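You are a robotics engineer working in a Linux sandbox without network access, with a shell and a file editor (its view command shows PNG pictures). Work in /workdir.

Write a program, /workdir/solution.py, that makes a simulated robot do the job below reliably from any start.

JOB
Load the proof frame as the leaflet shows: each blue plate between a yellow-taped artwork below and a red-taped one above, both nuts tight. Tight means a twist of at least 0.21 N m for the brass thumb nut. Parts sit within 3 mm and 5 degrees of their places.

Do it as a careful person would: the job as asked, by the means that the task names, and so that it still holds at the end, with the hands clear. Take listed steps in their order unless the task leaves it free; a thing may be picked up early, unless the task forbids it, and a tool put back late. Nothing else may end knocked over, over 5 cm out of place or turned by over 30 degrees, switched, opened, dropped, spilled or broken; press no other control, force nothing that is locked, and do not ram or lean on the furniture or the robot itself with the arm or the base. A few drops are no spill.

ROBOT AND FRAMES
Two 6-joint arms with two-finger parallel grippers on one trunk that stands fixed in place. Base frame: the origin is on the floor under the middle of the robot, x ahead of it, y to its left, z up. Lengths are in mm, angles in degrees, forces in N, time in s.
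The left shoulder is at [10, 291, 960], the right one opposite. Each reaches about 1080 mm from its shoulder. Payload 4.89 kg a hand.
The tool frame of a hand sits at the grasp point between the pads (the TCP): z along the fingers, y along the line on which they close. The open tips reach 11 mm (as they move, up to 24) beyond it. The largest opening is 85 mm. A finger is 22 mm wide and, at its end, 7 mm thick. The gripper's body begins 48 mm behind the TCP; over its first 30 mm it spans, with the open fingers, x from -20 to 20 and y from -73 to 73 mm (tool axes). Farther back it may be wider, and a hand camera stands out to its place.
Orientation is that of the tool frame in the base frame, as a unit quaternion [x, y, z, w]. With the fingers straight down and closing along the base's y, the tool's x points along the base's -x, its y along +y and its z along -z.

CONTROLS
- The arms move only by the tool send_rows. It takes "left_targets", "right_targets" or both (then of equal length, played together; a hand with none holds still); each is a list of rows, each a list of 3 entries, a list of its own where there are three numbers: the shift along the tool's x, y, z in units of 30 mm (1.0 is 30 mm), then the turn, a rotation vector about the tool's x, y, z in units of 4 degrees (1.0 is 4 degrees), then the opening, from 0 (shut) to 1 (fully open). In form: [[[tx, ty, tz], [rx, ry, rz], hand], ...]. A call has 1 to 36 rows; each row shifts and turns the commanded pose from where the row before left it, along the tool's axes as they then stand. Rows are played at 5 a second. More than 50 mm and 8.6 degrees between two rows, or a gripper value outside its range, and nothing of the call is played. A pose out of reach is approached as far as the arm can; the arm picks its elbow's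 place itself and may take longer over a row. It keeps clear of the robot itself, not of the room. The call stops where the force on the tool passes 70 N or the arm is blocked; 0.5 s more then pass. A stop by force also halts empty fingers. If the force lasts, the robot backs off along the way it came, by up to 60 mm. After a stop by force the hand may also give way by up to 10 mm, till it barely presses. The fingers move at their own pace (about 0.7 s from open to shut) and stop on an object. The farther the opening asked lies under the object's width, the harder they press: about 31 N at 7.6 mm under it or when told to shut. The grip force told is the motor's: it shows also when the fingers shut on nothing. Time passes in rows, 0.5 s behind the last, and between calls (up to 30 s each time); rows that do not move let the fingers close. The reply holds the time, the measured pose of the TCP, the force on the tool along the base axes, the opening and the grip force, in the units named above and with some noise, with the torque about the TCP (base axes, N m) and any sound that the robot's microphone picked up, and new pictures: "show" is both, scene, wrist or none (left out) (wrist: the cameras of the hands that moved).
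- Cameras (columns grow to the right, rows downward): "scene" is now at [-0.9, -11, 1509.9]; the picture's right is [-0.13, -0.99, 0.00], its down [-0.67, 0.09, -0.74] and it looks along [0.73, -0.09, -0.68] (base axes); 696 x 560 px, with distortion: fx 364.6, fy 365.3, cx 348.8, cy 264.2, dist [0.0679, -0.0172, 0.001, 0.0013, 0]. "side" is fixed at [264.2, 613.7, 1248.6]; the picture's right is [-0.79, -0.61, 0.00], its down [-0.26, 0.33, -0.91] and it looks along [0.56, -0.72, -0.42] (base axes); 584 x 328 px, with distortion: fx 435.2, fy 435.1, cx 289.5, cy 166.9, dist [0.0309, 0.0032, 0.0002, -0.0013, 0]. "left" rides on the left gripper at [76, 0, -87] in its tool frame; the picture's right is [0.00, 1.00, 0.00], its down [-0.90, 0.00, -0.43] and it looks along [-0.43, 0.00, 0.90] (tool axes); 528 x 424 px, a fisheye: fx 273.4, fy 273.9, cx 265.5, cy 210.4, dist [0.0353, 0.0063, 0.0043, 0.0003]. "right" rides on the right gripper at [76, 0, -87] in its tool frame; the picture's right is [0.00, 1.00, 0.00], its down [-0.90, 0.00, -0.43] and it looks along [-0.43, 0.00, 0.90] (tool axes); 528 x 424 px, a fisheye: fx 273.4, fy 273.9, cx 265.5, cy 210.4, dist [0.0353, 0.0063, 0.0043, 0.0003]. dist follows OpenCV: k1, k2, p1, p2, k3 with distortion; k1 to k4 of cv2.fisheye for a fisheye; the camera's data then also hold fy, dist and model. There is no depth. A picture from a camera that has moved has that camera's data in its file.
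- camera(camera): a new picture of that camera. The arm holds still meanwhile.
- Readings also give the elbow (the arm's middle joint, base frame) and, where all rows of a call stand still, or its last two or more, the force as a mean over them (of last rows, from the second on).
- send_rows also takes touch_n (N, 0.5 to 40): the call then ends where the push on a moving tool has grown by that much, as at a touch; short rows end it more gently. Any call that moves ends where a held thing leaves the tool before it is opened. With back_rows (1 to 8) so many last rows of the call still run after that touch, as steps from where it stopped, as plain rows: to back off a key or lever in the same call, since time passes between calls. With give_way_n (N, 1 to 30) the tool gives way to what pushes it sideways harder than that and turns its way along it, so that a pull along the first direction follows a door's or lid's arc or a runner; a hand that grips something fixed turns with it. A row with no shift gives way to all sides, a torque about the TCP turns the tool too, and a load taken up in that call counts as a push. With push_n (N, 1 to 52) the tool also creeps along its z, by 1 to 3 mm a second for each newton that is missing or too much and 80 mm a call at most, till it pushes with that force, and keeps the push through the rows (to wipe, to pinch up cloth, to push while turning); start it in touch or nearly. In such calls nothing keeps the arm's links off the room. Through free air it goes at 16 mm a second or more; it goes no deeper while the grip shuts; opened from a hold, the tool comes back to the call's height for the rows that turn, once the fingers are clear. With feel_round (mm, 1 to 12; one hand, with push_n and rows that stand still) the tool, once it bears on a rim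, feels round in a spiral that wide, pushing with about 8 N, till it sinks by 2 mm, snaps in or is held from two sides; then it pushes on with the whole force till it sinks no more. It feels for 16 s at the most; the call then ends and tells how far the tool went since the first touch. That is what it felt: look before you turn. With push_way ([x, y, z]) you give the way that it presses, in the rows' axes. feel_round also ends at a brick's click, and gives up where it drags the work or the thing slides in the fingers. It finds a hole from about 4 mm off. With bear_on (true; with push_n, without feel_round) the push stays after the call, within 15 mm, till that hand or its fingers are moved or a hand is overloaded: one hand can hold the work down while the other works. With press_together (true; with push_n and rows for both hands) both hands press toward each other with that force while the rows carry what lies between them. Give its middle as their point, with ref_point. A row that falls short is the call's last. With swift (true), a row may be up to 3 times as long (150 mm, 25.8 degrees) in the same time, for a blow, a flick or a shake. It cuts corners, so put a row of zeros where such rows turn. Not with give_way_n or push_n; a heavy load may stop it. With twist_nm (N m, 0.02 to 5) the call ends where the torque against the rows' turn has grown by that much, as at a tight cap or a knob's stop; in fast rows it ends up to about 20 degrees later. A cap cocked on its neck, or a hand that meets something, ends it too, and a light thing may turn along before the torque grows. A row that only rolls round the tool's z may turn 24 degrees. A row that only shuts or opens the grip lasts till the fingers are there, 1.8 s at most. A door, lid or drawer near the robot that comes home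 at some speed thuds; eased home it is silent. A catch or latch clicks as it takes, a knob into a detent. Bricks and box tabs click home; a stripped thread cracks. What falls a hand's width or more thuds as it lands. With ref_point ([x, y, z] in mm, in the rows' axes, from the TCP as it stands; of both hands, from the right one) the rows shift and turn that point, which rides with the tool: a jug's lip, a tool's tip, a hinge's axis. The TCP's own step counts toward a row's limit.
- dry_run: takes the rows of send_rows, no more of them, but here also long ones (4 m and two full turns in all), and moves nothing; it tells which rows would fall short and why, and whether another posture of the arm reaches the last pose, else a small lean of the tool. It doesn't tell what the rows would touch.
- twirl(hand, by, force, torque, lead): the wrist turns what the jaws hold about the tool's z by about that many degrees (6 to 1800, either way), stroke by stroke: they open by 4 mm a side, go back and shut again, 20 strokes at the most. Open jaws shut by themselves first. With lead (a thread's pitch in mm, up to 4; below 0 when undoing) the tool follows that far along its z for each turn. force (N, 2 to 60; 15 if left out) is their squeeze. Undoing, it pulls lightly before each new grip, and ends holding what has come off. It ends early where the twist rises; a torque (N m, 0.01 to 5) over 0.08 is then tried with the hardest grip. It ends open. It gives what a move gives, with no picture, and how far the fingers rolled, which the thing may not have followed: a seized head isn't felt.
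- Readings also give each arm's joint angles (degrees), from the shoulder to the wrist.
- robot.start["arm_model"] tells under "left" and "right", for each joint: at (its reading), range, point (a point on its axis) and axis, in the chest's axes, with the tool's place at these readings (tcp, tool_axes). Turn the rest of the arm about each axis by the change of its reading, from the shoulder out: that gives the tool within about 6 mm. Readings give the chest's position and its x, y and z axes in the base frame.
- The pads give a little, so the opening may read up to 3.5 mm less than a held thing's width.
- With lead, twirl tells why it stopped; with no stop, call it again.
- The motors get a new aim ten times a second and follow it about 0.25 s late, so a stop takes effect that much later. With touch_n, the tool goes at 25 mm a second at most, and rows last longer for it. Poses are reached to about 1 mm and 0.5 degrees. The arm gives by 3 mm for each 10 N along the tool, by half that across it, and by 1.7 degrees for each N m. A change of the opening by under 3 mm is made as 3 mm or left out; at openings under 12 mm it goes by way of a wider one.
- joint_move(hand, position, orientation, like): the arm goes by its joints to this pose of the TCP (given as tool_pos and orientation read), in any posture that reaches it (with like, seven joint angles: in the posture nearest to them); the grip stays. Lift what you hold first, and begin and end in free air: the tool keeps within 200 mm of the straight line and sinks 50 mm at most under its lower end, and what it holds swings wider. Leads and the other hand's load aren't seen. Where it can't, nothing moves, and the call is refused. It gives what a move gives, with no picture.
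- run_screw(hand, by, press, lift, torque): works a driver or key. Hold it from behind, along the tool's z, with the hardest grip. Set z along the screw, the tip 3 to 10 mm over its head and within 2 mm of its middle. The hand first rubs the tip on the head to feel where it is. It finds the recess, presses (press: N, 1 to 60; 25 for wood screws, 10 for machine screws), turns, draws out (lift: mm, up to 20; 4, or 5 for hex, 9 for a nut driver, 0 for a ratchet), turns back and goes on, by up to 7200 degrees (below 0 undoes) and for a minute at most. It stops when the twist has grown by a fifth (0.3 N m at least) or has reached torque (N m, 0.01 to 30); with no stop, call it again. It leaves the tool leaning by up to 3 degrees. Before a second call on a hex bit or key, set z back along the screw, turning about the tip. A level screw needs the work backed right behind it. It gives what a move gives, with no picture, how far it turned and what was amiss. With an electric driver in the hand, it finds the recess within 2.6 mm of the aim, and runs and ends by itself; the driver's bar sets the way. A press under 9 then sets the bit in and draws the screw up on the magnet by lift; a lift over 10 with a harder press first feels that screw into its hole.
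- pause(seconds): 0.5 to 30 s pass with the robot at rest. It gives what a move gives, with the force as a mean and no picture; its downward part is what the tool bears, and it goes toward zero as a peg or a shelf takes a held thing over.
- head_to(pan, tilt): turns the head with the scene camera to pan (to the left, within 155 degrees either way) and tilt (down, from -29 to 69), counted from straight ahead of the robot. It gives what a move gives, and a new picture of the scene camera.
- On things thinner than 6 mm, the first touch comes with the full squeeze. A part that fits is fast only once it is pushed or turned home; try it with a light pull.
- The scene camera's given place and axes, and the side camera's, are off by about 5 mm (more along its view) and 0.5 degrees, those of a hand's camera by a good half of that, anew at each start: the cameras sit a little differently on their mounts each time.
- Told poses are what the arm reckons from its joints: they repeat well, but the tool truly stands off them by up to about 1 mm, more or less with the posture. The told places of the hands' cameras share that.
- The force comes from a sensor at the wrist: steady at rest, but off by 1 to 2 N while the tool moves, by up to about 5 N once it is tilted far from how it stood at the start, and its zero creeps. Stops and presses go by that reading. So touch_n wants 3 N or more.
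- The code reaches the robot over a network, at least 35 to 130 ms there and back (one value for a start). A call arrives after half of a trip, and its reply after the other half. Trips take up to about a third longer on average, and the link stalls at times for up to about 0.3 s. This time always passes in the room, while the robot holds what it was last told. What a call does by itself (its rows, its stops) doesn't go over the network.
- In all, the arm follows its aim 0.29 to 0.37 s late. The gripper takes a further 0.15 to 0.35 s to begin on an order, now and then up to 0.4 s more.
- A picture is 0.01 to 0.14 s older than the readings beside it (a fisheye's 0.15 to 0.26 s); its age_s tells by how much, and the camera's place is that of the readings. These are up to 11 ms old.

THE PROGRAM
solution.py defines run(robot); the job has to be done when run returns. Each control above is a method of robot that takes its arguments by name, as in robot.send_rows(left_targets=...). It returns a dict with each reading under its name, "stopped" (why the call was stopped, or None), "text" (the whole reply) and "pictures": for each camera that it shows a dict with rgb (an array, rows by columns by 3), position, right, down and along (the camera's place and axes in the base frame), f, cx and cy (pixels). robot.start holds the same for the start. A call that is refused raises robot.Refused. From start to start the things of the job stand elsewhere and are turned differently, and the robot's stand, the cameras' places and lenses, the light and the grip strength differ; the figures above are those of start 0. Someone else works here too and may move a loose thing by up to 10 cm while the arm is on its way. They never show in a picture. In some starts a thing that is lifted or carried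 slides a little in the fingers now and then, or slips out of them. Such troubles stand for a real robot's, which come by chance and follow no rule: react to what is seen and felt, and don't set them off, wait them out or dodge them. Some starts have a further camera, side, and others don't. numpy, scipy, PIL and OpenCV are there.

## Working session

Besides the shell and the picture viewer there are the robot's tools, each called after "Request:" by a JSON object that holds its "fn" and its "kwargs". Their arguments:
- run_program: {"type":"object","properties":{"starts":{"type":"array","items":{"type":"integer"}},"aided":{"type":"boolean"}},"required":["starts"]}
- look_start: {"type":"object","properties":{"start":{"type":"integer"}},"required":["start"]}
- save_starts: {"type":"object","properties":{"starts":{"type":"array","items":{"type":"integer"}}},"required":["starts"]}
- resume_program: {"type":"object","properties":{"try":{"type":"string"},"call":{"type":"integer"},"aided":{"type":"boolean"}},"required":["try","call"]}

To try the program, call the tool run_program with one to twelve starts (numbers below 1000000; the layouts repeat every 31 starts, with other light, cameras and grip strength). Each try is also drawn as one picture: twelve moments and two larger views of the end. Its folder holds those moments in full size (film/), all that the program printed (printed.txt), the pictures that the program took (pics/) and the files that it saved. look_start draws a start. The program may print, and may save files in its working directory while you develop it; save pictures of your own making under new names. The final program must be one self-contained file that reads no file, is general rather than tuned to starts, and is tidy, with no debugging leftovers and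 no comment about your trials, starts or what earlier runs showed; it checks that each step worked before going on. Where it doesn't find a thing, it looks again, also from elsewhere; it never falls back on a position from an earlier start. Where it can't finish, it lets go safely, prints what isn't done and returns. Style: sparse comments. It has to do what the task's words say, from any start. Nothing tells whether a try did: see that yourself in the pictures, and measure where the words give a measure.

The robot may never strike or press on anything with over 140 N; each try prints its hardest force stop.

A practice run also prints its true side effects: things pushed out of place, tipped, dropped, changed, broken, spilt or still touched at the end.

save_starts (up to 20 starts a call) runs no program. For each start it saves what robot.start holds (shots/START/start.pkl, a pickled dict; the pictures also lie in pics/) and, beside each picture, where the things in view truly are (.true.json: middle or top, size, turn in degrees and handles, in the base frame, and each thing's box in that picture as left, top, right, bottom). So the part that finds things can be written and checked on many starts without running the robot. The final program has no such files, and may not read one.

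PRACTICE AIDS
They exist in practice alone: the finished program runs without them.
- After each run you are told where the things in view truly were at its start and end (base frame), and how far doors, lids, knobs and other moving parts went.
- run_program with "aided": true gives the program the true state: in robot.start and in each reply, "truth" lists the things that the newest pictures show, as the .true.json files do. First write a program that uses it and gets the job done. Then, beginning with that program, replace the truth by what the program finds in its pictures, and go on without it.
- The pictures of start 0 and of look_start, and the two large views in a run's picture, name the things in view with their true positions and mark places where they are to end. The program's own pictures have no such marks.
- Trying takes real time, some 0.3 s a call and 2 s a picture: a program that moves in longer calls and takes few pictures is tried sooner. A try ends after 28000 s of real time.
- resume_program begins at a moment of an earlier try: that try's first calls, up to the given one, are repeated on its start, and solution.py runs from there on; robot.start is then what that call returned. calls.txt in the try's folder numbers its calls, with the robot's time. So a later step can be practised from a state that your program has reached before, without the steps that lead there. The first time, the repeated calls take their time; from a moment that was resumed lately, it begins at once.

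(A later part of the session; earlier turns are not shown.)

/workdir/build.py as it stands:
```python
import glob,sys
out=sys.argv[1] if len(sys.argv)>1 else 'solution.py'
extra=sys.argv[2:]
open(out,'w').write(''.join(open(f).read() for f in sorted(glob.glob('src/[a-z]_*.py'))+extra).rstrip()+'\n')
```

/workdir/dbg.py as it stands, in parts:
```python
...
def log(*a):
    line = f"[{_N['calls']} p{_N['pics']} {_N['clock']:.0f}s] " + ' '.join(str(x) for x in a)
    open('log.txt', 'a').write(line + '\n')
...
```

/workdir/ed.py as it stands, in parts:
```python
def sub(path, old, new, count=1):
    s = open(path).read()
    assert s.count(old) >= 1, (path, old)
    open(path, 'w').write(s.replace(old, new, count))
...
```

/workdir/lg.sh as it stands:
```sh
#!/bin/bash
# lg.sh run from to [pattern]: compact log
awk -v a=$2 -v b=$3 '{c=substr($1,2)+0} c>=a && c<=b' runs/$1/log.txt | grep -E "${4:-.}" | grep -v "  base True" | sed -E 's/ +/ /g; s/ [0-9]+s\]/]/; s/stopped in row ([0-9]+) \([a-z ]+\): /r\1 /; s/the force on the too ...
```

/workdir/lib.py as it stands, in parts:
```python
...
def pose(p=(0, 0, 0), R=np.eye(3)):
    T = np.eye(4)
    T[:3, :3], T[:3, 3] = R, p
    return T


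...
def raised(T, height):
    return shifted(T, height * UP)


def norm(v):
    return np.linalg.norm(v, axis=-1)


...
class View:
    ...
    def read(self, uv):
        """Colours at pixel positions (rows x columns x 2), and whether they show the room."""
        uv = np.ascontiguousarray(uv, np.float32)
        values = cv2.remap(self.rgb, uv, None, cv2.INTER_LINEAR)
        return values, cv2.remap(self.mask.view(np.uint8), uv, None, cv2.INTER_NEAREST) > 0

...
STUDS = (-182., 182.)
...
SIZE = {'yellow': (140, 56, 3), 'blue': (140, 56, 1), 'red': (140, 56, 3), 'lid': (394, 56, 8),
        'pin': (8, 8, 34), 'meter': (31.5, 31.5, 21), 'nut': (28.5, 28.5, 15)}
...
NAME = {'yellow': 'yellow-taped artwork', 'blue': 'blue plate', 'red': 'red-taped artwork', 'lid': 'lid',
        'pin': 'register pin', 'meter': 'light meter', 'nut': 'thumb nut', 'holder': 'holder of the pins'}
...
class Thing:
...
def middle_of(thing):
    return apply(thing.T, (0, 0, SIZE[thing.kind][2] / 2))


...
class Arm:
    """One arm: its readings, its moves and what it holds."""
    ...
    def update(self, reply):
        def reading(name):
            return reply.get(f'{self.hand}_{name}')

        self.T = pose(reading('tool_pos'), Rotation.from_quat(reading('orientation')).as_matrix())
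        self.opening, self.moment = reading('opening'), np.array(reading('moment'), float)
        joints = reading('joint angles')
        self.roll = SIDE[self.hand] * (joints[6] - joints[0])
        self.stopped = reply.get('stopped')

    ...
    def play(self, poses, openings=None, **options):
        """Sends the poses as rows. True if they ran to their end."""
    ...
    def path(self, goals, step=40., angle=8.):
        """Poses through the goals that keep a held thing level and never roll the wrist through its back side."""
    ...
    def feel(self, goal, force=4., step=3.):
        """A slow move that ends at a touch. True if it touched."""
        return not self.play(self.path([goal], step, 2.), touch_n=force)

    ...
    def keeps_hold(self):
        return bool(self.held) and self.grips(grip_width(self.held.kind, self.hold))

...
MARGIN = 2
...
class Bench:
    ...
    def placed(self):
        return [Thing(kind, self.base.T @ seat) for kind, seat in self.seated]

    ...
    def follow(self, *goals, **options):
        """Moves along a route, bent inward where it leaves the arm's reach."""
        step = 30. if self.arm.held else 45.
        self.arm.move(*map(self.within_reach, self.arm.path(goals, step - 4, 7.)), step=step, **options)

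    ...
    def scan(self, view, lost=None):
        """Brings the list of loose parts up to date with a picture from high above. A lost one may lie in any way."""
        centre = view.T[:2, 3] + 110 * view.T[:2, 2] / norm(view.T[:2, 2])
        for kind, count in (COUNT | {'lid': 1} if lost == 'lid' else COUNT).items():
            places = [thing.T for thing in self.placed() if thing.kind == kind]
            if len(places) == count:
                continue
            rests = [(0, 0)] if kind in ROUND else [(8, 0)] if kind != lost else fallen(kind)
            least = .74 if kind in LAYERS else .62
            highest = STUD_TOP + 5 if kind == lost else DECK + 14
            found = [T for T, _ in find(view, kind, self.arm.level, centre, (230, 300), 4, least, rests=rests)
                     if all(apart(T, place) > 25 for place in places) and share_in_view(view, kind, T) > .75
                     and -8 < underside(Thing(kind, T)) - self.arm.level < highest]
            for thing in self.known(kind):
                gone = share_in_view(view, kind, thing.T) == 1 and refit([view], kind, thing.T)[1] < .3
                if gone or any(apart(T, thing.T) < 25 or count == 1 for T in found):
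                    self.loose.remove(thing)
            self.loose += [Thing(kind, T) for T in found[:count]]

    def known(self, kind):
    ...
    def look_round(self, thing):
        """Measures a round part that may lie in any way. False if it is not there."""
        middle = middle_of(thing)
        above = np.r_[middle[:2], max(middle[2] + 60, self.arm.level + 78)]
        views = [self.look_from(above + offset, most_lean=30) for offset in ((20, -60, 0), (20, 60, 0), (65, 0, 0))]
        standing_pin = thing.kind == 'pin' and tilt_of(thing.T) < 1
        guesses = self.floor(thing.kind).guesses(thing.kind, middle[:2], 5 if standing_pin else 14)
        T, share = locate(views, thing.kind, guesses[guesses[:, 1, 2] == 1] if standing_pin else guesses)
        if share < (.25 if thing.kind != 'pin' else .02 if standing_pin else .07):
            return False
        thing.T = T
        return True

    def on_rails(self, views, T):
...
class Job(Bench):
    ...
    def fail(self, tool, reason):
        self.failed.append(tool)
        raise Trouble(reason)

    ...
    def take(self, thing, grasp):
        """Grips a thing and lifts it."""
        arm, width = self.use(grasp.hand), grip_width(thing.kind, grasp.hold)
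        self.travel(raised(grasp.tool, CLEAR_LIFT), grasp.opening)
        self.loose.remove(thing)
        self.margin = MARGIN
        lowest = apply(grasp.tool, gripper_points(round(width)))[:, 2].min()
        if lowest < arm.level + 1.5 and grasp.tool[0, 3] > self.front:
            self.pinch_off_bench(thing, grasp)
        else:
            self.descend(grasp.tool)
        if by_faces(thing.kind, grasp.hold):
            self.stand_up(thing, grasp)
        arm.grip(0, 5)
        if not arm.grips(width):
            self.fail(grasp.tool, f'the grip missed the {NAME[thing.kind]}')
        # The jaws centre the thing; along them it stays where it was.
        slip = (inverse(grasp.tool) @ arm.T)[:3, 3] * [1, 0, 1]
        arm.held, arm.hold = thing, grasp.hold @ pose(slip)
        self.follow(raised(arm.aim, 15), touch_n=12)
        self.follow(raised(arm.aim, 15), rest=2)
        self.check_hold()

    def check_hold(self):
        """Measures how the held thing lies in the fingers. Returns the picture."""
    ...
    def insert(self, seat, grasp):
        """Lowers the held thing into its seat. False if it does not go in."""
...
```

```bash
cd /workdir && n=$(grep -m1 TROUBLE runs/065_start161/log.txt | sed -E 's/^\[([0-9]+).*/\1/'); W=210 ./lg.sh 065_start161 $((n-32)) $((n+45)) | grep -v -E " (find|refit) (nut) | find base" | head -60; echo; grep -n "limit" runs/064_start156/log.txt | cut -c1-200; n=$(grep -m1 limit runs/064_start156/log.txt | sed -E 's/^\[([0-9]+).*/\1/'); W=210 ./lg.sh 064_start156 $((n-14)) $((n+12))
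```

```text
[217 p56] refit red [ 879.5 -555 783.9] y-92.3 t0.3 d [ 0.2 -0.2 -0.1] [-0.2 0 -0.2] 1.0
[217 p56] refit red [ 879.5 -555 783.9] y-92.3 t0.3 d [ 0.2 -0.2 -0.1] [-0.2 0 -0.2] 1.0
[217 p56] took red op 55.9 hold [-12.1 0.1 17.2]
[221 p57] refit red [ 865.8 -325.3 807.6] y-90.8 t0.5 d [0 0 0] [ 0.3 -0.2 0 ] 0.99
[221 p57] refit red [ 865.8 -325.3 807.6] y-90.8 t0.5 d [0 0 0] [ 0.3 -0.2 0 ] 0.99
[223 p57] {'touch_n': 4.5} [866.6, -312.7, 793.4] F [-0.6, 0.4, 2.3] op 55.9 r17 touch
[223 p57] insert True err [-0.5 0.3 3.2] [ 0.1 0.3 0 ]
[226 p58] refit red [ 866 -324.4 773.3] y-90.7 t0.1 d [-0.5 0.3 0.4] [0 0 0.1] 1.0
[226 p58] lies_right red True [-0.5 0.3 0.4]
[226 p58] == bring red
[226 p58] plan red [955.7 135.2 753.9] y-90.1 t0.4 -> left c66 [955.7 140.1 770.3] y90 l[ 0.1 35 ] o70 hold[-4.8 0.1 16.4] goal [ 868.2 -134.9 772.9] y-90.8 t0 end [ 868.4 -130.1 789.3] y89 l[ 0.7 34.7]
[230 p59] refit red [955.2 136.2 754 ] y-89.9 t0.1 d [-1 -0.5 -0.2] [-0.2 0.3 0.2] 1.0
[230 p59] plan red [955.2 136.2 754 ] y-89.9 t0.1 -> left c59 [955.2 147.9 770.6] y90 l[0 30] o70 hold[-11.7 0 16.6] goal [ 868.2 -134.9 773.3] y-90.8 t0 end [ 868.4 -123.3 789.8] y89 l[ 0.5 30 ]
[238 p60] refit red [955.5 136.1 783.7] y-90 t0.6 d [ 0.1 0 -0.1] [ 0.5 -0.2 0.2] 1.0
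[238 p60] refit red [955.5 136.1 783.7] y-90 t0.6 d [ 0.1 0 -0.1] [ 0.5 -0.2 0.2] 1.0
[238 p60] took red op 55.9 hold [-11.1 0.2 15.9]
[242 p61] refit red [ 868 -134.8 808.4] y-90.6 t0.7 d [ 0 0 0] [ 0.4 -0.3 0.1] 0.96
[242 p61] refit red [ 868 -134.8 808.4] y-90.6 t0.6 d [ 0 0 0] [ 0.3 -0.3 0.1] 0.96
[242 p61] insert False err [-0.1 -0.2 35.2] [ 0.5 -0.4 0.2]
[242 p61] TROUBLE the red-taped artwork does not go into its seat
[242 p61] RECOVER
[242 p61] SET ASIDE
[246 p61] {'touch_n': 4} [944.5, 146.6, 769.7] F [-1.5, 0.5, 1.3] op 55.9 r21 touch
[251 p62] find_base [ 868 -229.4 740.3] y-90.7 t0.0
[253 p63] find red ['[944.8 134.5 753.6] y-90.1 t0 s1.00']
[253 p63] refit red [944.8 134.5 753.6] y-90.1 t0 d [ 0.7 0.2 -0.7] [ 0 0 -0.2] 1.0
[253 p63] == bring red
[253 p63] plan red [944.8 134.5 753.6] y-90.1 t0 -> left c57 [944.8 146.2 770.2] y90 l[ 0.1 30 ] o70 hold[-11.7 0 16.6] goal [ 869.1 -134.5 773.3] y-90.7 t0 end [ 869.2 -122.8 789.9] y89 l[ 0.4 30 ]
[256 p64] refit red [944.7 135.6 754 ] y-90.1 t0.7 d [-1.1 -0.1 0.4] [ 0.7 -0.1 0 ] 1.0
[256 p64] plan red [944.7 135.6 754 ] y-90.1 t0.7 -> left c60 [944.7 140.4 770.1] y90 l[ 0.1 35 ] o70 hold[-4.8 0.2 16.2] goal [ 869.1 -134.5 773.3] y-90.7 t0 end [ 869.3 -129.7 789.5] y90 l[ 1 34.9]
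[264 p65] refit red [944.8 135.2 784 ] y-90.1 t0.6 d [ 0.1 0 0.1] [-0.2 0.3 -0.1] 1.0
[264 p65] refit red [944.8 135.2 784 ] y-90.1 t0.6 d [ 0.1 0 0.1] [-0.2 0.3 -0.1] 1.0
[264 p65] took red op 55.9 hold [-4.8 0.2 16.2]
[268 p66] refit red [ 869.6 -134.7 808.4] y-90.5 t0.3 d [0 0 0] [ 0 -0.3 0 ] 0.97
[268 p66] refit red [ 869.6 -134.7 808.4] y-90.5 t0.3 d [0 0 0] [ 0 -0.3 0 ] 0.97
[270 p66] {'touch_n': 4.5} [869.5, -129.4, 793.4] F [-1.6, 1, 1.6] op 55.9 r15 touch
[270 p66] insert True err [-0.4 0.2 3.9] [-0.3 0 0.1]
[273 p67] refit red [ 869.3 -133.9 772.7] y-90.6 t0.7 d [-0.1 0 -0.5] [0.7 0.1 0.1] 0.99
[273 p67] lies_right red True [-0.1 0 -0.5]
[273 p67] == bring lid
[273 p67] plan lid [ 989.1 -200.5 754.3] y89.9 t0 -> right c54 [ 987.9 -200.8 765.6] y-90 l[-9 -2] o71 hold[-0.3 0 11.4] goal [ 868.3 -229 776.3] y-90.6 t0 end [ 868.3 -228.8 787.7] y89 l[0 2]
[278 p69] refit lid [ 989.5 -200.1 753.6] y90 t0.1 d [ 0.4 -0.4 -0.3] [0 0.1 0 ] 0.63
[282 p71] refit lid [ 989.7 -200.5 753.3] y89.9 t0.3 d [ 0 -0.6 -0.7] [-0.3 0.1 0 ] 0.79
[282 p71] plan lid [ 989.6 -200.4 753.9] y-90.1 t0 -> right c49 [ 988.4 -201 765.6] y-90 l[-9 -4] o71 hold[ 0.5 0 11.8] goal [ 867.4 -229.6 775.9] y-90.8 t0 end [ 867.4 -230.2 787.7] y-91 l[-0.1 -4 ]
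[286 p71] {'touch_n': 3} [989.2, -200.6, 762.1] F [-0.2, 0.1, 1] op 70.8 r9 touch

36:[73 p25 167s]     send_rows {'push_n': 9, 'feel_round': 3.5} [786.1, -267.4, 793.6] F [-0.3, 0.0, 0.3] op 7.9 stopped in row 6 (right hand): the force on the tool passed its limit at 70 N (the read
[60 p23] refit holder [699.5 -40.3 739.5] y90 t0 d [0 0.4 0 ] [0 0 0] 0.95
[60 p23] plan pin [ 699.5 -107.8 739.5] y90 t0 -> right c18 [ 699.5 -107.8 782.5] y0 l[0 0] o25 hold[ 0 0 43] goal [ 788.7 -269.9 752.5] y-77.2 t0 end [ 788.7 -269.9 795.5] y-77 l[0 0]
[67 p24] took pin op 7.9 hold [-0.1 0 42.8]
[72 p25] {'touch_n': 4.5} [788.9, -269.9, 810.2] F [0.2, 0.3, 0] op 7.9 r10 touch
[73 p25] {'push_n': 9, 'feel_round': 3.5} [786.1, -267.4, 793.6] F [-0.3, 0, 0.3] op 7.9 r6 the force on the tool passed its limit at 70 N (the readings are from after the 
[73 p25] insert True err [-1.5 -2.4 -1.7] [-0.4 -1.8 0.1]
[76 p26] lies_right pin True [ 0.9 2.7 -1.7]
[76 p26] == bring pin
[76 p26] plan pin [699.5 -62.8 739.5] y90 t0 -> right c2 [699.5 -62.8 782.5] y0 l[0 0] o25 hold[ 0 0 43] goal [ 793.3 -148 752.5] y42.9 t0 end [ 793.3 -148 795.5] y43 l[0 0]
[78 p27] refit holder [699.8 -40.1 739.5] y89.9 t0 d [ 0.2 -0.3 0 ] [ 0 0 -0.1] 0.95
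[78 p27] plan pin [699.7 -62.6 739.5] y89.9 t0 -> right c2 [699.7 -62.6 782.5] y0 l[0 0] o25 hold[ 0 0 43] goal [ 793.3 -148 752.5] y42.9 t0 end [ 793.3 -148 795.5] y43 l[0 0]
[85 p28] took pin op 7.9 hold [ 0.3 0 42.2]
```

```bash
cd /workdir && grep -H "'touch_n': 12" runs/*/log.txt | sed -E 's/ +/ /g; s/stopped in row//; s/the force on the tool changed.*/touch/' | cut -c1-170 | tail -20; grep -h "touch_n': 4.5" runs/065*/log.txt | awk '{print}' | grep -E "op (55|56|28|30)" | sed -E 's/.* F (\[[^]]*\]) op ([0-9.]+).*/\1 \2/' | head -30 | tr '\n' ';'
```

```text
runs/017_start6/log.txt:[175 p43 362s] send_rows {'touch_n': 12} [740.7, -546.9, 784.5] F [-0.7, 0.4, -1.1] op 44.0  1 (right hand): the held thing left the tool; the com
runs/052_start13/log.txt:[190 p15 403s] send_rows {'touch_n': 12} [866.3, -286.5, 778.0] F [-0.2, 0.4, 0.1] op 0.0  8 (right hand): touch
runs/064_start166/log.txt:[237 p59 498s] send_rows {'touch_n': 12} [955.8, 42.9, 766.4] F [0.3, -5.6, 2.1] op 0.0  15 (left hand): touch
runs/065_start170/log.txt:[652 p217 1209s] send_rows {'touch_n': 12} [754.1, -367.1, 824.6] F [1.4, 0.7, -4.4] op 7.5  1 (right hand): touch
runs/065_start189/log.txt:[306 p71 615s] send_rows {'touch_n': 12} [672.2, -284.4, 782.2] F [-0.5, 0.5, 0.6] op 0.0  1 (right hand): the held thing left the tool; the com
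[0.0, -0.2, 1.1] 30.7;[-0.4, -0.7, 0.2] 56.0;[0.1, 0.5, 0.8] 56.0;[-0.7, -0.4, -0.7] 56.0;[0.0, 0.4, 0.9] 56.0;[0.8, 0.2, 0.6] 56.0;[0.1, -0.2, -0.3] 56.0;[-0.7, 0.2, 0.1] 56.0;[-0.4, -0.2, -0.3] 28.8;[-0.1, -0.4, 0.9] 28.5;[-0.8, -0.2, 1.5] 55.9;[-0.9, -0.2, 1.1] 55.9;[-0.9, -0.3, 0.6] 55.9;[-0.6, -0.1, 0.5] 55.9;[-1.3, 0.4, 0.5] 55.9;[-0.2, 0.7, -0.5] 55.9;[-0.5, -0.3, -2.6] 55.9;[-0.4, -0.1, -1.0] 28.1;[-0.3, 0.1, -0.6] 28.9;[-0.4, 0.0, 1.3] 55.9;[0.1, 0.0, 0.2] 55.9;[-0.7, -0.2, 1.8] 55.9;[-0.4, -0.2, 2.0] 55.9;[-0.6, 0.4, 2.3] 55.9;[-1.6, 1.0, 1.6] 55.9;[0.6, -0.4, -2.2] 56.4;[-0.3, -0.2, 1.3] 28.8;[0.7, 0.1, 1.5] 28.8;[0.5, -0.1, 0.8] 55.9;[-0.3, 0.2, 0.7] 55.9;
```

```bash
cd /workdir && cat ed.py | head -20 && python - <<'E'
import sys; sys.path.insert(0,'.')
from ed import *
sub(D,"""        self.opening, self.moment = reading('opening'), np.array(reading('moment'), float)
""","""        self.opening = reading('opening')
        self.force, self.moment = np.array(reading('force'), float), np.array(reading('moment'), float)
""")
sub(G,"""        self.loose.remove(thing)
        self.margin = MARGIN
""","""        self.loose.remove(thing)
        self.margin, unloaded = MARGIN, arm.force
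""")
sub(G,"""        self.follow(raised(arm.aim, 15), touch_n=12)
        self.follow(raised(arm.aim, 15), rest=2)
        self.check_hold()
""","""        gripped = arm.aim
        lifted = arm.play([raised(gripped, 15)] * 3, touch_n=12)
        if arm.keeps_hold() and not (lifted and (unloaded - arm.force)[2] < (8 if thing.kind == 'lid' else 3)):
            arm.feel(gripped)
            arm.held = None
            self.fail(grasp.tool, f'what the fingers grip is too heavy for a {NAME[thing.kind]}')
        self.follow(raised(arm.aim, 15), rest=2)
        self.check_hold()
""")
sub(F,"""        if share < (.25 if thing.kind != 'pin' else .02 if standing_pin else .07):
            return False
        thing.T = T
        return True
""","""        faint = share < (.25 if thing.kind != 'pin' else .02 if standing_pin else .07)
        if faint or self.is_mounted(Thing(thing.kind, T)):
            return False
        thing.T = T
        return True

    def is_mounted(self, thing):
        \"\"\"Whether what looks like a loose round part is a seated one, or a stud that resembles a pin.\"\"\"
        places = [other.T for other in self.placed() if other.kind == thing.kind]
        places += [self.base.T @ pose((x, 0, 0)) for x in STUDS if thing.kind == 'pin']
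        return any(norm(middle_of(thing)[:2] - T[:2, 3]) < .8 * SIZE[thing.kind][1] for T in places)
""")
E
cat >> dbg.py <<'E'
_play = Arm.play
def _pl(s, poses, openings=None, **o):
    if s.opening is not None and not s.held and o.get('touch_n') in (5, 3) and not getattr(s, '_in', 0): s._f0 = s.force; s._in = 1
    r = _play(s, poses, openings, **o)
    if o.get('touch_n') == 12 and s.held: log('  weight', s.held.kind, (getattr(s, '_f0', s.force) - s.force).round(2)[2]); s._in = 0
    return r
Arm.play = _pl
E
python build.py solution.py dbg.py && python build.py lib.py && python -c "import ast;ast.parse(open('solution.py').read())" && awk 'length>120{print FILENAME": "FNR}' src/*.py
```

```text
def sub(path, old, new, count=1):
    s = open(path).read()
    assert s.count(old) >= 1, (path, old)
    open(path, 'w').write(s.replace(old, new, count))
def between(path, a, b, new):
    s = open(path).read()
    i = s.index(a); j = s.index(b, i) if b else len(s)
    open(path, 'w').write(s[:i] + new + s[j:])
A, B, C, D, E, F, G = ('src/' + n + '.py' for n in ('a_geom', 'b_view', 'c_parts', 'd_arm', 'e_plan', 'f_bench', 'g_job'))
```

Request:
{"fn": "run_program", "kwargs": {"starts": [190,191,192,193,194,195,196,197,198,199,200,201]}}

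```text
start 190: the program ran to its end; ended at 1073 s after 371 calls; force stops 0; side effects: none; picture: runs/066_start190/film.png
truly, at the start (base frame, mm): proof frame base middle [814.0, -143.0, 771.0], turned -85.0 degrees; yellow-taped lower artwork middle [709.0, 174.0, 755.0], turned -90.0 degrees; red-taped upper artwork middle [1005.0, 149.0, 741.0], turned -105.0 degrees; small blue test plate middle [792.0, 202.0, 754.0], turned -93.0 degrees; register pin middle [700.0, 27.0, 757.0], turned -90.0 degrees; register pin middle [700.0, -18.0, 757.0], turned -90.0 degrees; yellow-taped lower artwork middle [905.0, -485.0, 755.0], turned -90.0 degrees; red-taped upper artwork middle [790.0, -505.0, 755.0], turned -88.0 degrees; small blue test plate middle [683.0, -499.0, 754.0], turned -89.0 degrees; register pin middle [700.0, -63.0, 757.0], turned -90.0 degrees; register pin middle [700.0, -108.0, 757.0], turned -90.0 degrees; orange light meter middle [665.0, -157.0, 750.0], turned -125.0 degrees; clear pressure lid middle [940.0, -150.0, 758.0], turned -90.0 degrees; brass thumb nut middle [664.0, -221.0, 747.0], turned -79.0 degrees; brass thumb nut middle [658.0, -302.0, 747.0], turned -96.0 degrees
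truly, at the end (base frame, mm): proof frame base middle [814.0, -143.0, 771.0], turned -85.0 degrees; yellow-taped lower artwork middle [807.0, -48.0, 770.0], turned -85.0 degrees; red-taped upper artwork middle [807.0, -48.0, 774.0], turned -85.0 degrees; small blue test plate middle [806.0, -48.0, 772.0], turned -85.0 degrees; register pin middle [817.0, 14.0, 770.0], turned -175.0 degrees; register pin middle [828.0, -108.0, 770.0], turned -40.0 degrees; yellow-taped lower artwork middle [822.0, -237.0, 770.0], turned -85.0 degrees; red-taped upper artwork middle [822.0, -237.0, 774.0], turned -85.0 degrees; small blue test plate middle [822.0, -238.0, 772.0], turned -85.0 degrees; register pin middle [833.0, -175.0, 770.0], turned -130.0 degrees; register pin middle [843.0, -297.0, 770.0], turned -175.0 degrees; orange light meter middle [814.0, -142.0, 763.0], turned 150.0 degrees; clear pressure lid middle [815.0, -143.0, 780.0], turned -85.0 degrees; brass thumb nut middle [799.0, 38.0, 792.0], turned -87.0 degrees; brass thumb nut middle [830.0, -324.0, 792.0], turned -103.0 degrees; red mesh tin middle [755.0, 690.0, 749.0], turned -90.0 degrees
The frame is loaded and both nuts are tight.

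start 191: the program ran to its end; ended at 1205 s after 460 calls; force stops 0; side effects: none; picture: runs/066_start191/film.png
truly, at the start (base frame, mm): proof frame base middle [819.0, -193.0, 771.0], turned -94.0 degrees; yellow-taped lower artwork middle [698.0, 116.0, 755.0], turned -89.0 degrees; red-taped upper artwork middle [907.0, 118.0, 755.0], turned -88.0 degrees; small blue test plate middle [799.0, 120.0, 754.0], turned -93.0 degrees; register pin middle [700.0, -23.0, 757.0], turned -90.0 degrees; register pin middle [700.0, -68.0, 757.0], turned -90.0 degrees; yellow-taped lower artwork middle [909.0, -519.0, 755.0], turned -88.0 degrees; red-taped upper artwork middle [826.0, -516.0, 755.0], turned -86.0 degrees; small blue test plate middle [710.0, -522.0, 754.0], turned -89.0 degrees; register pin middle [700.0, -113.0, 757.0], turned -90.0 degrees; register pin middle [700.0, -158.0, 757.0], turned -90.0 degrees; orange light meter middle [696.0, -405.0, 750.0], turned 39.0 degrees; clear pressure lid middle [940.0, -200.0, 758.0], turned -90.0 degrees; brass thumb nut middle [689.0, -224.0, 747.0], turned -144.0 degrees; brass thumb nut middle [690.0, -317.0, 747.0], turned -166.0 degrees
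truly, at the end (base frame, mm): proof frame base middle [820.0, -193.0, 771.0], turned -94.0 degrees; yellow-taped lower artwork middle [826.0, -98.0, 770.0], turned -94.0 degrees; red-taped upper artwork middle [826.0, -98.0, 774.0], turned -94.0 degrees; small blue test plate middle [826.0, -98.0, 772.0], turned -94.0 degrees; register pin middle [846.0, -39.0, 770.0], turned -5.0 degrees; register pin middle [838.0, -160.0, 770.0], turned 84.0 degrees; yellow-taped lower artwork middle [813.0, -287.0, 770.0], turned -94.0 degrees; red-taped upper artwork middle [813.0, -287.0, 774.0], turned -94.0 degrees; small blue test plate middle [813.0, -288.0, 772.0], turned -94.0 degrees; register pin middle [833.0, -228.0, 770.0], turned -139.0 degrees; register pin middle [825.0, -350.0, 770.0], turned 177.0 degrees; orange light meter middle [819.0, -193.0, 763.0], turned 130.0 degrees; clear pressure lid middle [820.0, -192.0, 780.0], turned -94.0 degrees; brass thumb nut middle [832.0, -12.0, 792.0], turned -162.0 degrees; brass thumb nut middle [807.0, -375.0, 792.0], turned 176.0 degrees; red mesh tin middle [755.0, 640.0, 749.0], turned -90.0 degrees
Trying again: the right arm stopped in row 6 (right hand): the held thing left the tool; the commanded pose is now the measured one
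The frame is loaded and both nuts are tight.

start 192: the program ran to its end; ended at 1048 s after 369 calls; force stops 0; side effects: none; picture: runs/066_start192/film.png
truly, at the start (base frame, mm): proof frame base middle [868.0, -230.0, 771.0], turned -91.0 degrees; yellow-taped lower artwork middle [744.0, 150.0, 755.0], turned -95.0 degrees; red-taped upper artwork middle [955.0, 135.0, 755.0], turned -90.0 degrees; small blue test plate middle [845.0, 75.0, 752.0], turned -95.0 degrees; register pin middle [750.0, -23.0, 757.0], turned -90.0 degrees; register pin middle [750.0, -68.0, 757.0], turned -90.0 degrees; yellow-taped lower artwork middle [955.0, -535.0, 755.0], turned -90.0 degrees; red-taped upper artwork middle [880.0, -555.0, 755.0], turned -92.0 degrees; small blue test plate middle [740.0, -551.0, 754.0], turned -92.0 degrees; register pin middle [750.0, -113.0, 757.0], turned -90.0 degrees; register pin middle [750.0, -158.0, 757.0], turned -90.0 degrees; orange light meter middle [769.0, -235.0, 750.0], turned -79.0 degrees; clear pressure lid middle [990.0, -200.0, 758.0], turned -90.0 degrees; brass thumb nut middle [772.0, -300.0, 747.0], turned 63.0 degrees; brass thumb nut middle [725.0, -380.0, 747.0], turned 154.0 degrees
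truly, at the end (base frame, mm): proof frame base middle [868.0, -230.0, 771.0], turned -91.0 degrees; yellow-taped lower artwork middle [869.0, -135.0, 770.0], turned -91.0 degrees; red-taped upper artwork middle [869.0, -136.0, 774.0], turned -91.0 degrees; small blue test plate middle [869.0, -135.0, 772.0], turned -91.0 degrees; register pin middle [886.0, -74.0, 770.0], turned -166.0 degrees; register pin middle [884.0, -196.0, 770.0], turned -46.0 degrees; yellow-taped lower artwork middle [867.0, -324.0, 770.0], turned -91.0 degrees; red-taped upper artwork middle [867.0, -324.0, 774.0], turned -91.0 degrees; small blue test plate middle [867.0, -324.0, 772.0], turned -91.0 degrees; register pin middle [883.0, -264.0, 770.0], turned -136.0 degrees; register pin middle [882.0, -386.0, 770.0], turned -15.0 degrees; orange light meter middle [867.0, -230.0, 763.0], turned 11.0 degrees; clear pressure lid middle [867.0, -230.0, 780.0], turned -91.0 degrees; brass thumb nut middle [870.0, -48.0, 792.0], turned 44.0 degrees; brass thumb nut middle [865.0, -412.0, 792.0], turned 141.0 degrees
Trying again: the grip missed the blue plate
The frame is loaded and both nuts are tight.

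start 193: the program ran to its end; ended at 1106 s after 390 calls; force stops 0; side effects: none; picture: runs/066_start193/film.png
truly, at the start (base frame, mm): proof frame base middle [814.0, -168.0, 771.0], turned -86.0 degrees; yellow-taped lower artwork middle [733.0, 172.0, 755.0], turned -90.0 degrees; red-taped upper artwork middle [959.0, 202.0, 751.0], turned -91.0 degrees; small blue test plate middle [805.0, 185.0, 754.0], turned -90.0 degrees; register pin middle [700.0, 27.0, 757.0], turned -90.0 degrees; register pin middle [700.0, -18.0, 757.0], turned -90.0 degrees; yellow-taped lower artwork middle [906.0, -469.0, 755.0], turned -93.0 degrees; red-taped upper artwork middle [805.0, -485.0, 755.0], turned -90.0 degrees; small blue test plate middle [727.0, -499.0, 754.0], turned -92.0 degrees; register pin middle [700.0, -63.0, 757.0], turned -90.0 degrees; register pin middle [700.0, -108.0, 757.0], turned -90.0 degrees; orange light meter middle [683.0, -338.0, 750.0], turned 155.0 degrees; clear pressure lid middle [940.0, -150.0, 758.0], turned -90.0 degrees; brass thumb nut middle [704.0, -245.0, 747.0], turned -107.0 degrees; brass thumb nut middle [707.0, -196.0, 747.0], turned -86.0 degrees
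truly, at the end (base frame, mm): proof frame base middle [814.0, -168.0, 771.0], turned -86.0 degrees; yellow-taped lower artwork middle [807.0, -74.0, 770.0], turned -86.0 degrees; red-taped upper artwork middle [806.0, -74.0, 774.0], turned -86.0 degrees; small blue test plate middle [806.0, -73.0, 772.0], turned -86.0 degrees; register pin middle [818.0, -12.0, 770.0], turned -161.0 degrees; register pin middle [827.0, -133.0, 770.0], turned -41.0 degrees; yellow-taped lower artwork middle [821.0, -263.0, 770.0], turned -86.0 degrees; red-taped upper artwork middle [821.0, -263.0, 774.0], turned -86.0 degrees; small blue test plate middle [821.0, -262.0, 772.0], turned -86.0 degrees; register pin middle [832.0, -201.0, 770.0], turned -131.0 degrees; register pin middle [841.0, -322.0, 770.0], turned -11.0 degrees; orange light meter middle [814.0, -169.0, 763.0], turned 70.0 degrees; clear pressure lid middle [814.0, -168.0, 780.0], turned -86.0 degrees; brass thumb nut middle [827.0, -350.0, 792.0], turned -161.0 degrees; brass thumb nut middle [800.0, 13.0, 792.0], turned -96.0 degrees; red mesh tin middle [755.0, 690.0, 749.0], turned -90.0 degrees
Trying again: the grip missed the red-taped artwork
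The frame is loaded and both nuts are tight.

start 194: the program ran to its end; ended at 967 s after 357 calls; force stops 0; side effects: none; picture: runs/066_start194/film.png
truly, at the start (base frame, mm): proof frame base middle [820.0, -142.0, 771.0], turned -92.0 degrees; yellow-taped lower artwork middle [695.0, 204.0, 755.0], turned -94.0 degrees; red-taped upper artwork middle [1017.0, 163.0, 741.0], turned -95.0 degrees; small blue test plate middle [829.0, 151.0, 754.0], turned -90.0 degrees; register pin middle [700.0, 27.0, 757.0], turned -90.0 degrees; register pin middle [700.0, -18.0, 757.0], turned -90.0 degrees; yellow-taped lower artwork middle [929.0, -501.0, 755.0], turned -87.0 degrees; red-taped upper artwork middle [813.0, -464.0, 755.0], turned -88.0 degrees; small blue test plate middle [696.0, -465.0, 754.0], turned -91.0 degrees; register pin middle [700.0, -63.0, 757.0], turned -90.0 degrees; register pin middle [700.0, -108.0, 757.0], turned -90.0 degrees; orange light meter middle [700.0, 72.0, 750.0], turned -20.0 degrees; clear pressure lid middle [940.0, -150.0, 758.0], turned -90.0 degrees; brass thumb nut middle [681.0, -168.0, 747.0], turned 124.0 degrees; brass thumb nut middle [713.0, -360.0, 747.0], turned -24.0 degrees
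truly, at the end (base frame, mm): proof frame base middle [819.0, -142.0, 771.0], turned -92.0 degrees; yellow-taped lower artwork middle [823.0, -46.0, 770.0], turned -92.0 degrees; red-taped upper artwork middle [823.0, -46.0, 774.0], turned -92.0 degrees; small blue test plate middle [823.0, -47.0, 772.0], turned -92.0 degrees; register pin middle [840.0, 14.0, 770.0], turned -1.0 degrees; register pin middle [836.0, -108.0, 770.0], turned -47.0 degrees; yellow-taped lower artwork middle [816.0, -236.0, 770.0], turned -92.0 degrees; red-taped upper artwork middle [816.0, -237.0, 774.0], turned -92.0 degrees; small blue test plate middle [816.0, -237.0, 772.0], turned -92.0 degrees; register pin middle [834.0, -176.0, 770.0], turned -137.0 degrees; register pin middle [830.0, -298.0, 770.0], turned -2.0 degrees; orange light meter middle [819.0, -141.0, 763.0], turned 72.0 degrees; clear pressure lid middle [820.0, -141.0, 780.0], turned -92.0 degrees; brass thumb nut middle [825.0, 40.0, 792.0], turned 111.0 degrees; brass thumb nut middle [814.0, -324.0, 792.0], turned -37.0 degrees; red mesh tin middle [755.0, 690.0, 749.0], turned -90.0 degrees
The frame is loaded and both nuts are tight.

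start 195: the program ran to its end; ended at 1062 s after 374 calls; force stops 0; side effects: none; picture: runs/066_start195/film.png
truly, at the start (base frame, mm): proof frame base middle [882.0, -67.0, 771.0], turned -90.0 degrees; yellow-taped lower artwork middle [749.0, 254.0, 755.0], turned -88.0 degrees; red-taped upper artwork middle [955.0, 235.0, 755.0], turned -90.0 degrees; small blue test plate middle [870.0, 252.0, 754.0], turned -88.0 degrees; register pin middle [750.0, 77.0, 757.0], turned -90.0 degrees; register pin middle [750.0, 32.0, 757.0], turned -90.0 degrees; yellow-taped lower artwork middle [937.0, -449.0, 755.0], turned -87.0 degrees; red-taped upper artwork middle [856.0, -417.0, 755.0], turned -88.0 degrees; small blue test plate middle [778.0, -452.0, 754.0], turned -91.0 degrees; register pin middle [750.0, -13.0, 757.0], turned -90.0 degrees; register pin middle [750.0, -58.0, 757.0], turned -90.0 degrees; orange light meter middle [767.0, -207.0, 750.0], turned 79.0 degrees; clear pressure lid middle [990.0, -100.0, 758.0], turned -90.0 degrees; brass thumb nut middle [747.0, -102.0, 747.0], turned 62.0 degrees; brass thumb nut middle [714.0, -266.0, 747.0], turned -142.0 degrees
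truly, at the end (base frame, mm): proof frame base middle [882.0, -67.0, 771.0], turned -90.0 degrees; yellow-taped lower artwork middle [882.0, 28.0, 770.0], turned -90.0 degrees; red-taped upper artwork middle [882.0, 27.0, 774.0], turned -90.0 degrees; small blue test plate middle [882.0, 28.0, 772.0], turned -90.0 degrees; register pin middle [898.0, 89.0, 770.0], turned -165.0 degrees; register pin middle [898.0, -33.0, 770.0], turned -45.0 degrees; yellow-taped lower artwork middle [882.0, -161.0, 770.0], turned -90.0 degrees; red-taped upper artwork middle [881.0, -161.0, 774.0], turned -90.0 degrees; small blue test plate middle [882.0, -161.0, 772.0], turned -90.0 degrees; register pin middle [898.0, -101.0, 770.0], turned -135.0 degrees; register pin middle [898.0, -222.0, 770.0], turned -165.0 degrees; orange light meter middle [882.0, -66.0, 763.0], turned 169.0 degrees; clear pressure lid middle [881.0, -66.0, 780.0], turned -90.0 degrees; brass thumb nut middle [881.0, 115.0, 792.0], turned 51.0 degrees; brass thumb nut middle [882.0, -249.0, 792.0], turned -152.0 degrees
Trying again: the grip missed the thumb nut
The frame is loaded and both nuts are tight.

start 196: the program ran to its end; ended at 1068 s after 407 calls; force stops 0; side effects: none; picture: runs/066_start196/film.png
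truly, at the start (base frame, mm): proof frame base middle [826.0, -182.0, 771.0], turned -86.0 degrees; yellow-taped lower artwork middle [688.0, 167.0, 755.0], turned -88.0 degrees; red-taped upper artwork middle [922.0, 163.0, 755.0], turned -89.0 degrees; small blue test plate middle [783.0, 169.0, 754.0], turned -95.0 degrees; register pin middle [700.0, 27.0, 757.0], turned -90.0 degrees; register pin middle [700.0, -18.0, 757.0], turned -90.0 degrees; yellow-taped lower artwork middle [934.0, -501.0, 755.0], turned -89.0 degrees; red-taped upper artwork middle [805.0, -485.0, 755.0], turned -90.0 degrees; small blue test plate middle [675.0, -503.0, 754.0], turned -93.0 degrees; register pin middle [700.0, -63.0, 757.0], turned -90.0 degrees; register pin middle [700.0, -108.0, 757.0], turned -90.0 degrees; orange light meter middle [658.0, -129.0, 750.0], turned -145.0 degrees; clear pressure lid middle [940.0, -150.0, 758.0], turned -90.0 degrees; brass thumb nut middle [719.0, -202.0, 747.0], turned 141.0 degrees; brass thumb nut middle [704.0, -271.0, 747.0], turned 60.0 degrees
truly, at the end (base frame, mm): proof frame base middle [826.0, -182.0, 771.0], turned -86.0 degrees; yellow-taped lower artwork middle [821.0, -88.0, 770.0], turned -86.0 degrees; red-taped upper artwork middle [820.0, -88.0, 774.0], turned -87.0 degrees; small blue test plate middle [820.0, -88.0, 772.0], turned -86.0 degrees; register pin middle [832.0, -26.0, 770.0], turned -161.0 degrees; register pin middle [840.0, -147.0, 770.0], turned -41.0 degrees; yellow-taped lower artwork middle [833.0, -277.0, 770.0], turned -86.0 degrees; red-taped upper artwork middle [833.0, -277.0, 774.0], turned -86.0 degrees; small blue test plate middle [833.0, -277.0, 772.0], turned -86.0 degrees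; register pin middle [844.0, -215.0, 770.0], turned -131.0 degrees; register pin middle [853.0, -337.0, 770.0], turned -131.0 degrees; orange light meter middle [827.0, -182.0, 763.0], turned 129.0 degrees; clear pressure lid middle [827.0, -183.0, 780.0], turned -86.0 degrees; brass thumb nut middle [814.0, -1.0, 792.0], turned 127.0 degrees; brass thumb nut middle [839.0, -364.0, 792.0], turned 50.0 degrees; red mesh tin middle [755.0, 690.0, 749.0], turned -90.0 degrees
Trying again: the right arm stopped in row 16 (right hand): the held thing left the tool; the commanded pose is now the measured one
The frame is loaded and both nuts are tight.

start 197: the program ran to its end; ended at 1388 s after 540 calls; force stops 0; side effects: none; picture: runs/066_start197/film.png
truly, at the start (base frame, mm): proof frame base middle [821.0, -279.0, 771.0], turned -94.0 degrees; yellow-taped lower artwork middle [745.0, 67.0, 755.0], turned -88.0 degrees; red-taped upper artwork middle [991.0, 59.0, 741.0], turned -92.0 degrees; small blue test plate middle [820.0, 70.0, 754.0], turned -88.0 degrees; register pin middle [700.0, -73.0, 757.0], turned -90.0 degrees; register pin middle [700.0, -118.0, 757.0], turned -90.0 degrees; yellow-taped lower artwork middle [976.0, -563.0, 741.0], turned -90.0 degrees; red-taped upper artwork middle [860.0, -600.0, 755.0], turned -91.0 degrees; small blue test plate middle [673.0, -561.0, 754.0], turned -101.0 degrees; register pin middle [700.0, -163.0, 757.0], turned -90.0 degrees; register pin middle [700.0, -208.0, 757.0], turned -90.0 degrees; orange light meter middle [647.0, -332.0, 750.0], turned -5.0 degrees; clear pressure lid middle [940.0, -250.0, 758.0], turned -90.0 degrees; brass thumb nut middle [712.0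, -330.0, 747.0], turned -94.0 degrees; brass thumb nut middle [668.0, -412.0, 747.0], turned 158.0 degrees
truly, at the end (base frame, mm): proof frame base middle [821.0, -279.0, 771.0], turned -94.0 degrees; yellow-taped lower artwork middle [829.0, -184.0, 770.0], turned -95.0 degrees; red-taped upper artwork middle [829.0, -184.0, 774.0], turned -94.0 degrees; small blue test plate middle [829.0, -184.0, 772.0], turned -94.0 degrees; register pin middle [849.0, -125.0, 770.0], turned -170.0 degrees; register pin middle [839.0, -247.0, 770.0], turned -49.0 degrees; yellow-taped lower artwork middle [814.0, -374.0, 770.0], turned -94.0 degrees; red-taped upper artwork middle [814.0, -373.0, 774.0], turned -94.0 degrees; small blue test plate middle [814.0, -373.0, 772.0], turned -94.0 degrees; register pin middle [834.0, -314.0, 770.0], turned -139.0 degrees; register pin middle [825.0, -436.0, 770.0], turned 12.0 degrees; orange light meter middle [821.0, -279.0, 763.0], turned -82.0 degrees; clear pressure lid middle [822.0, -279.0, 780.0], turned -94.0 degrees; brass thumb nut middle [835.0, -98.0, 792.0], turned -114.0 degrees; brass thumb nut middle [808.0, -461.0, 792.0], turned 143.0 degrees; red mesh tin middle [755.0, 590.0, 749.0], turned -90.0 degrees
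Trying again: the right arm stopped in row 22 (right hand): the held thing left the tool; the commanded pose is now the measured one
Trying again: the light meter is not where it was
Trying again: the left arm stopped in row 7 (left hand): the held thing left the tool; the commanded pose is now the measured one
The frame is loaded and both nuts are tight.

start 198: the program ran to its end; ended at 1012 s after 369 calls; force stops 0; side effects: none; picture: runs/066_start198/film.png
truly, at the start (base frame, mm): proof frame base middle [833.0, -157.0, 771.0], turned -93.0 degrees; yellow-taped lower artwork middle [673.0, 198.0, 755.0], turned -82.0 degrees; red-taped upper artwork middle [904.0, 170.0, 755.0], turned -94.0 degrees; small blue test plate middle [817.0, 205.0, 754.0], turned -91.0 degrees; register pin middle [700.0, 27.0, 757.0], turned -90.0 degrees; register pin middle [700.0, -18.0, 757.0], turned -90.0 degrees; yellow-taped lower artwork middle [908.0, -501.0, 755.0], turned -91.0 degrees; red-taped upper artwork middle [807.0, -501.0, 755.0], turned -96.0 degrees; small blue test plate middle [676.0, -468.0, 754.0], turned -94.0 degrees; register pin middle [700.0, -63.0, 757.0], turned -90.0 degrees; register pin middle [700.0, -108.0, 757.0], turned -90.0 degrees; orange light meter middle [693.0, -179.0, 750.0], turned 123.0 degrees; clear pressure lid middle [940.0, -150.0, 758.0], turned -90.0 degrees; brass thumb nut middle [710.0, -246.0, 747.0], turned -129.0 degrees; brass thumb nut middle [674.0, -326.0, 747.0], turned -87.0 degrees
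truly, at the end (base frame, mm): proof frame base middle [833.0, -157.0, 771.0], turned -93.0 degrees; yellow-taped lower artwork middle [838.0, -62.0, 770.0], turned -93.0 degrees; red-taped upper artwork middle [838.0, -62.0, 774.0], turned -93.0 degrees; small blue test plate middle [838.0, -62.0, 772.0], turned -93.0 degrees; register pin middle [858.0, -2.0, 770.0], turned -3.0 degrees; register pin middle [851.0, -124.0, 770.0], turned -48.0 degrees; yellow-taped lower artwork middle [828.0, -251.0, 770.0], turned -93.0 degrees; red-taped upper artwork middle [828.0, -251.0, 774.0], turned -93.0 degrees; small blue test plate middle [828.0, -251.0, 772.0], turned -94.0 degrees; register pin middle [848.0, -191.0, 770.0], turned -138.0 degrees; register pin middle [841.0, -313.0, 770.0], turned -3.0 degrees; orange light meter middle [834.0, -157.0, 763.0], turned -150.0 degrees; clear pressure lid middle [834.0, -156.0, 780.0], turned -93.0 degrees; brass thumb nut middle [843.0, 25.0, 792.0], turned -146.0 degrees; brass thumb nut middle [823.0, -338.0, 792.0], turned -102.0 degrees; red mesh tin middle [755.0, 690.0, 749.0], turned -90.0 degrees
The frame is loaded and both nuts are tight.

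start 199: the program ran to its end; ended at 1179 s after 445 calls; force stops 0; side effects: none; picture: runs/066_start199/film.png
truly, at the start (base frame, mm): proof frame base middle [823.0, -138.0, 771.0], turned -92.0 degrees; yellow-taped lower artwork middle [689.0, 206.0, 755.0], turned -89.0 degrees; red-taped upper artwork middle [893.0, 164.0, 755.0], turned -89.0 degrees; small blue test plate middle [811.0, 168.0, 754.0], turned -90.0 degrees; register pin middle [700.0, 27.0, 757.0], turned -90.0 degrees; register pin middle [700.0, -18.0, 757.0], turned -90.0 degrees; yellow-taped lower artwork middle [926.0, -503.0, 755.0], turned -92.0 degrees; red-taped upper artwork middle [821.0, -497.0, 755.0], turned -90.0 degrees; small blue test plate middle [691.0, -505.0, 754.0], turned -81.0 degrees; register pin middle [700.0, -63.0, 757.0], turned -90.0 degrees; register pin middle [700.0, -108.0, 757.0], turned -90.0 degrees; orange light meter middle [657.0, -237.0, 750.0], turned -58.0 degrees; clear pressure lid middle [940.0, -150.0, 758.0], turned -90.0 degrees; brass thumb nut middle [701.0, -163.0, 747.0], turned -46.0 degrees; brass thumb nut middle [726.0, -380.0, 747.0], turned -96.0 degrees
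truly, at the end (base frame, mm): proof frame base middle [823.0, -138.0, 771.0], turned -92.0 degrees; yellow-taped lower artwork middle [826.0, -43.0, 770.0], turned -92.0 degrees; red-taped upper artwork middle [826.0, -43.0, 774.0], turned -92.0 degrees; small blue test plate middle [827.0, -43.0, 772.0], turned -92.0 degrees; register pin middle [845.0, 18.0, 770.0], turned -1.0 degrees; register pin middle [840.0, -104.0, 770.0], turned -47.0 degrees; yellow-taped lower artwork middle [819.0, -232.0, 770.0], turned -92.0 degrees; red-taped upper artwork middle [819.0, -232.0, 774.0], turned -92.0 degrees; small blue test plate middle [819.0, -233.0, 772.0], turned -92.0 degrees; register pin middle [837.0, -173.0, 770.0], turned -137.0 degrees; register pin middle [832.0, -294.0, 770.0], turned -18.0 degrees; orange light meter middle [823.0, -137.0, 763.0], turned -25.0 degrees; clear pressure lid middle [823.0, -137.0, 780.0], turned -92.0 degrees; brass thumb nut middle [830.0, 44.0, 792.0], turned -62.0 degrees; brass thumb nut middle [815.0, -320.0, 792.0], turned -115.0 degrees; red mesh tin middle [755.0, 690.0, 749.0], turned -90.0 degrees
Trying again: the right arm stopped in row 15 (right hand): the held thing left the tool; the commanded pose is now the measured one
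The frame is loaded and both nuts are tight.

start 200: the program ran to its end; ended at 972 s after 348 calls; force stops 0; side effects: none; picture: runs/066_start200/film.png
truly, at the start (base frame, mm): proof frame base middle [832.0, -174.0, 771.0], turned -93.0 degrees; yellow-taped lower artwork middle [671.0, 116.0, 755.0], turned -83.0 degrees; red-taped upper artwork middle [905.0, 135.0, 755.0], turned -90.0 degrees; small blue test plate middle [824.0, 150.0, 754.0], turned -89.0 degrees; register pin middle [700.0, -23.0, 757.0], turned -90.0 degrees; register pin middle [700.0, -68.0, 757.0], turned -90.0 degrees; yellow-taped lower artwork middle [880.0, -557.0, 755.0], turned -89.0 degrees; red-taped upper artwork middle [805.0, -535.0, 755.0], turned -90.0 degrees; small blue test plate middle [667.0, -511.0, 754.0], turned -95.0 degrees; register pin middle [700.0, -113.0, 757.0], turned -90.0 degrees; register pin middle [700.0, -158.0, 757.0], turned -90.0 degrees; orange light meter middle [656.0, -182.0, 750.0], turned -22.0 degrees; clear pressure lid middle [940.0, -200.0, 758.0], turned -90.0 degrees; brass thumb nut middle [739.0, -322.0, 747.0], turned 17.0 degrees; brass thumb nut middle [682.0, -390.0, 747.0], turned 136.0 degrees
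truly, at the end (base frame, mm): proof frame base middle [832.0, -174.0, 771.0], turned -93.0 degrees; yellow-taped lower artwork middle [838.0, -79.0, 770.0], turned -93.0 degrees; red-taped upper artwork middle [838.0, -80.0, 774.0], turned -93.0 degrees; small blue test plate middle [838.0, -80.0, 772.0], turned -93.0 degrees; register pin middle [856.0, -19.0, 770.0], turned -2.0 degrees; register pin middle [850.0, -141.0, 770.0], turned -48.0 degrees; yellow-taped lower artwork middle [828.0, -270.0, 770.0], turned -93.0 degrees; red-taped upper artwork middle [828.0, -269.0, 774.0], turned -93.0 degrees; small blue test plate middle [828.0, -269.0, 772.0], turned -93.0 degrees; register pin middle [847.0, -209.0, 770.0], turned -138.0 degrees; register pin middle [840.0, -331.0, 770.0], turned -3.0 degrees; orange light meter middle [833.0, -174.0, 763.0], turned 65.0 degrees; clear pressure lid middle [832.0, -174.0, 780.0], turned -93.0 degrees; brass thumb nut middle [842.0, 7.0, 792.0], turned 1.0 degrees; brass thumb nut middle [823.0, -356.0, 792.0], turned 119.0 degrees; red mesh tin middle [755.0, 640.0, 749.0], turned -90.0 degrees
The frame is loaded and both nuts are tight.

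start 201: the program ran to its end; ended at 1112 s after 395 calls; force stops 0; side effects: none; picture: runs/066_start201/film.png
truly, at the start (base frame, mm): proof frame base middle [816.0, -275.0, 771.0], turned 93.0 degrees; yellow-taped lower artwork middle [726.0, 70.0, 755.0], turned -87.0 degrees; red-taped upper artwork middle [1001.0, 101.0, 741.0], turned -93.0 degrees; small blue test plate middle [818.0, 69.0, 754.0], turned -92.0 degrees; register pin middle [700.0, -73.0, 757.0], turned -90.0 degrees; register pin middle [700.0, -118.0, 757.0], turned -90.0 degrees; yellow-taped lower artwork middle [1023.0, -567.0, 741.0], turned -72.0 degrees; red-taped upper artwork middle [792.0, -569.0, 755.0], turned -93.0 degrees; small blue test plate middle [689.0, -573.0, 754.0], turned -87.0 degrees; register pin middle [700.0, -163.0, 757.0], turned -90.0 degrees; register pin middle [700.0, -208.0, 757.0], turned -90.0 degrees; orange light meter middle [669.0, -258.0, 750.0], turned -91.0 degrees; clear pressure lid middle [940.0, -250.0, 758.0], turned -90.0 degrees; brass thumb nut middle [687.0, -310.0, 747.0], turned -50.0 degrees; brass thumb nut middle [671.0, -373.0, 747.0], turned -72.0 degrees
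truly, at the end (base frame, mm): proof frame base middle [816.0, -275.0, 771.0], turned 93.0 degrees; yellow-taped lower artwork middle [812.0, -180.0, 770.0], turned 93.0 degrees; red-taped upper artwork middle [812.0, -180.0, 774.0], turned 93.0 degrees; small blue test plate middle [812.0, -181.0, 772.0], turned 93.0 degrees; register pin middle [792.0, -120.0, 770.0], turned -12.0 degrees; register pin middle [799.0, -242.0, 770.0], turned -132.0 degrees; yellow-taped lower artwork middle [821.0, -371.0, 770.0], turned 93.0 degrees; red-taped upper artwork middle [822.0, -370.0, 774.0], turned 93.0 degrees; small blue test plate middle [821.0, -370.0, 772.0], turned 93.0 degrees; register pin middle [802.0, -310.0, 770.0], turned -42.0 degrees; register pin middle [808.0, -432.0, 770.0], turned 3.0 degrees; orange light meter middle [817.0, -276.0, 763.0], turned -178.0 degrees; clear pressure lid middle [817.0, -276.0, 780.0], turned 93.0 degrees; brass thumb nut middle [807.0, -94.0, 792.0], turned -60.0 degrees; brass thumb nut middle [825.0, -457.0, 792.0], turned -84.0 degrees; red mesh tin middle [755.0, 590.0, 749.0], turned -90.0 degrees
Trying again: something is in the way of the fingers
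The frame is loaded and both nuts are tight.
```

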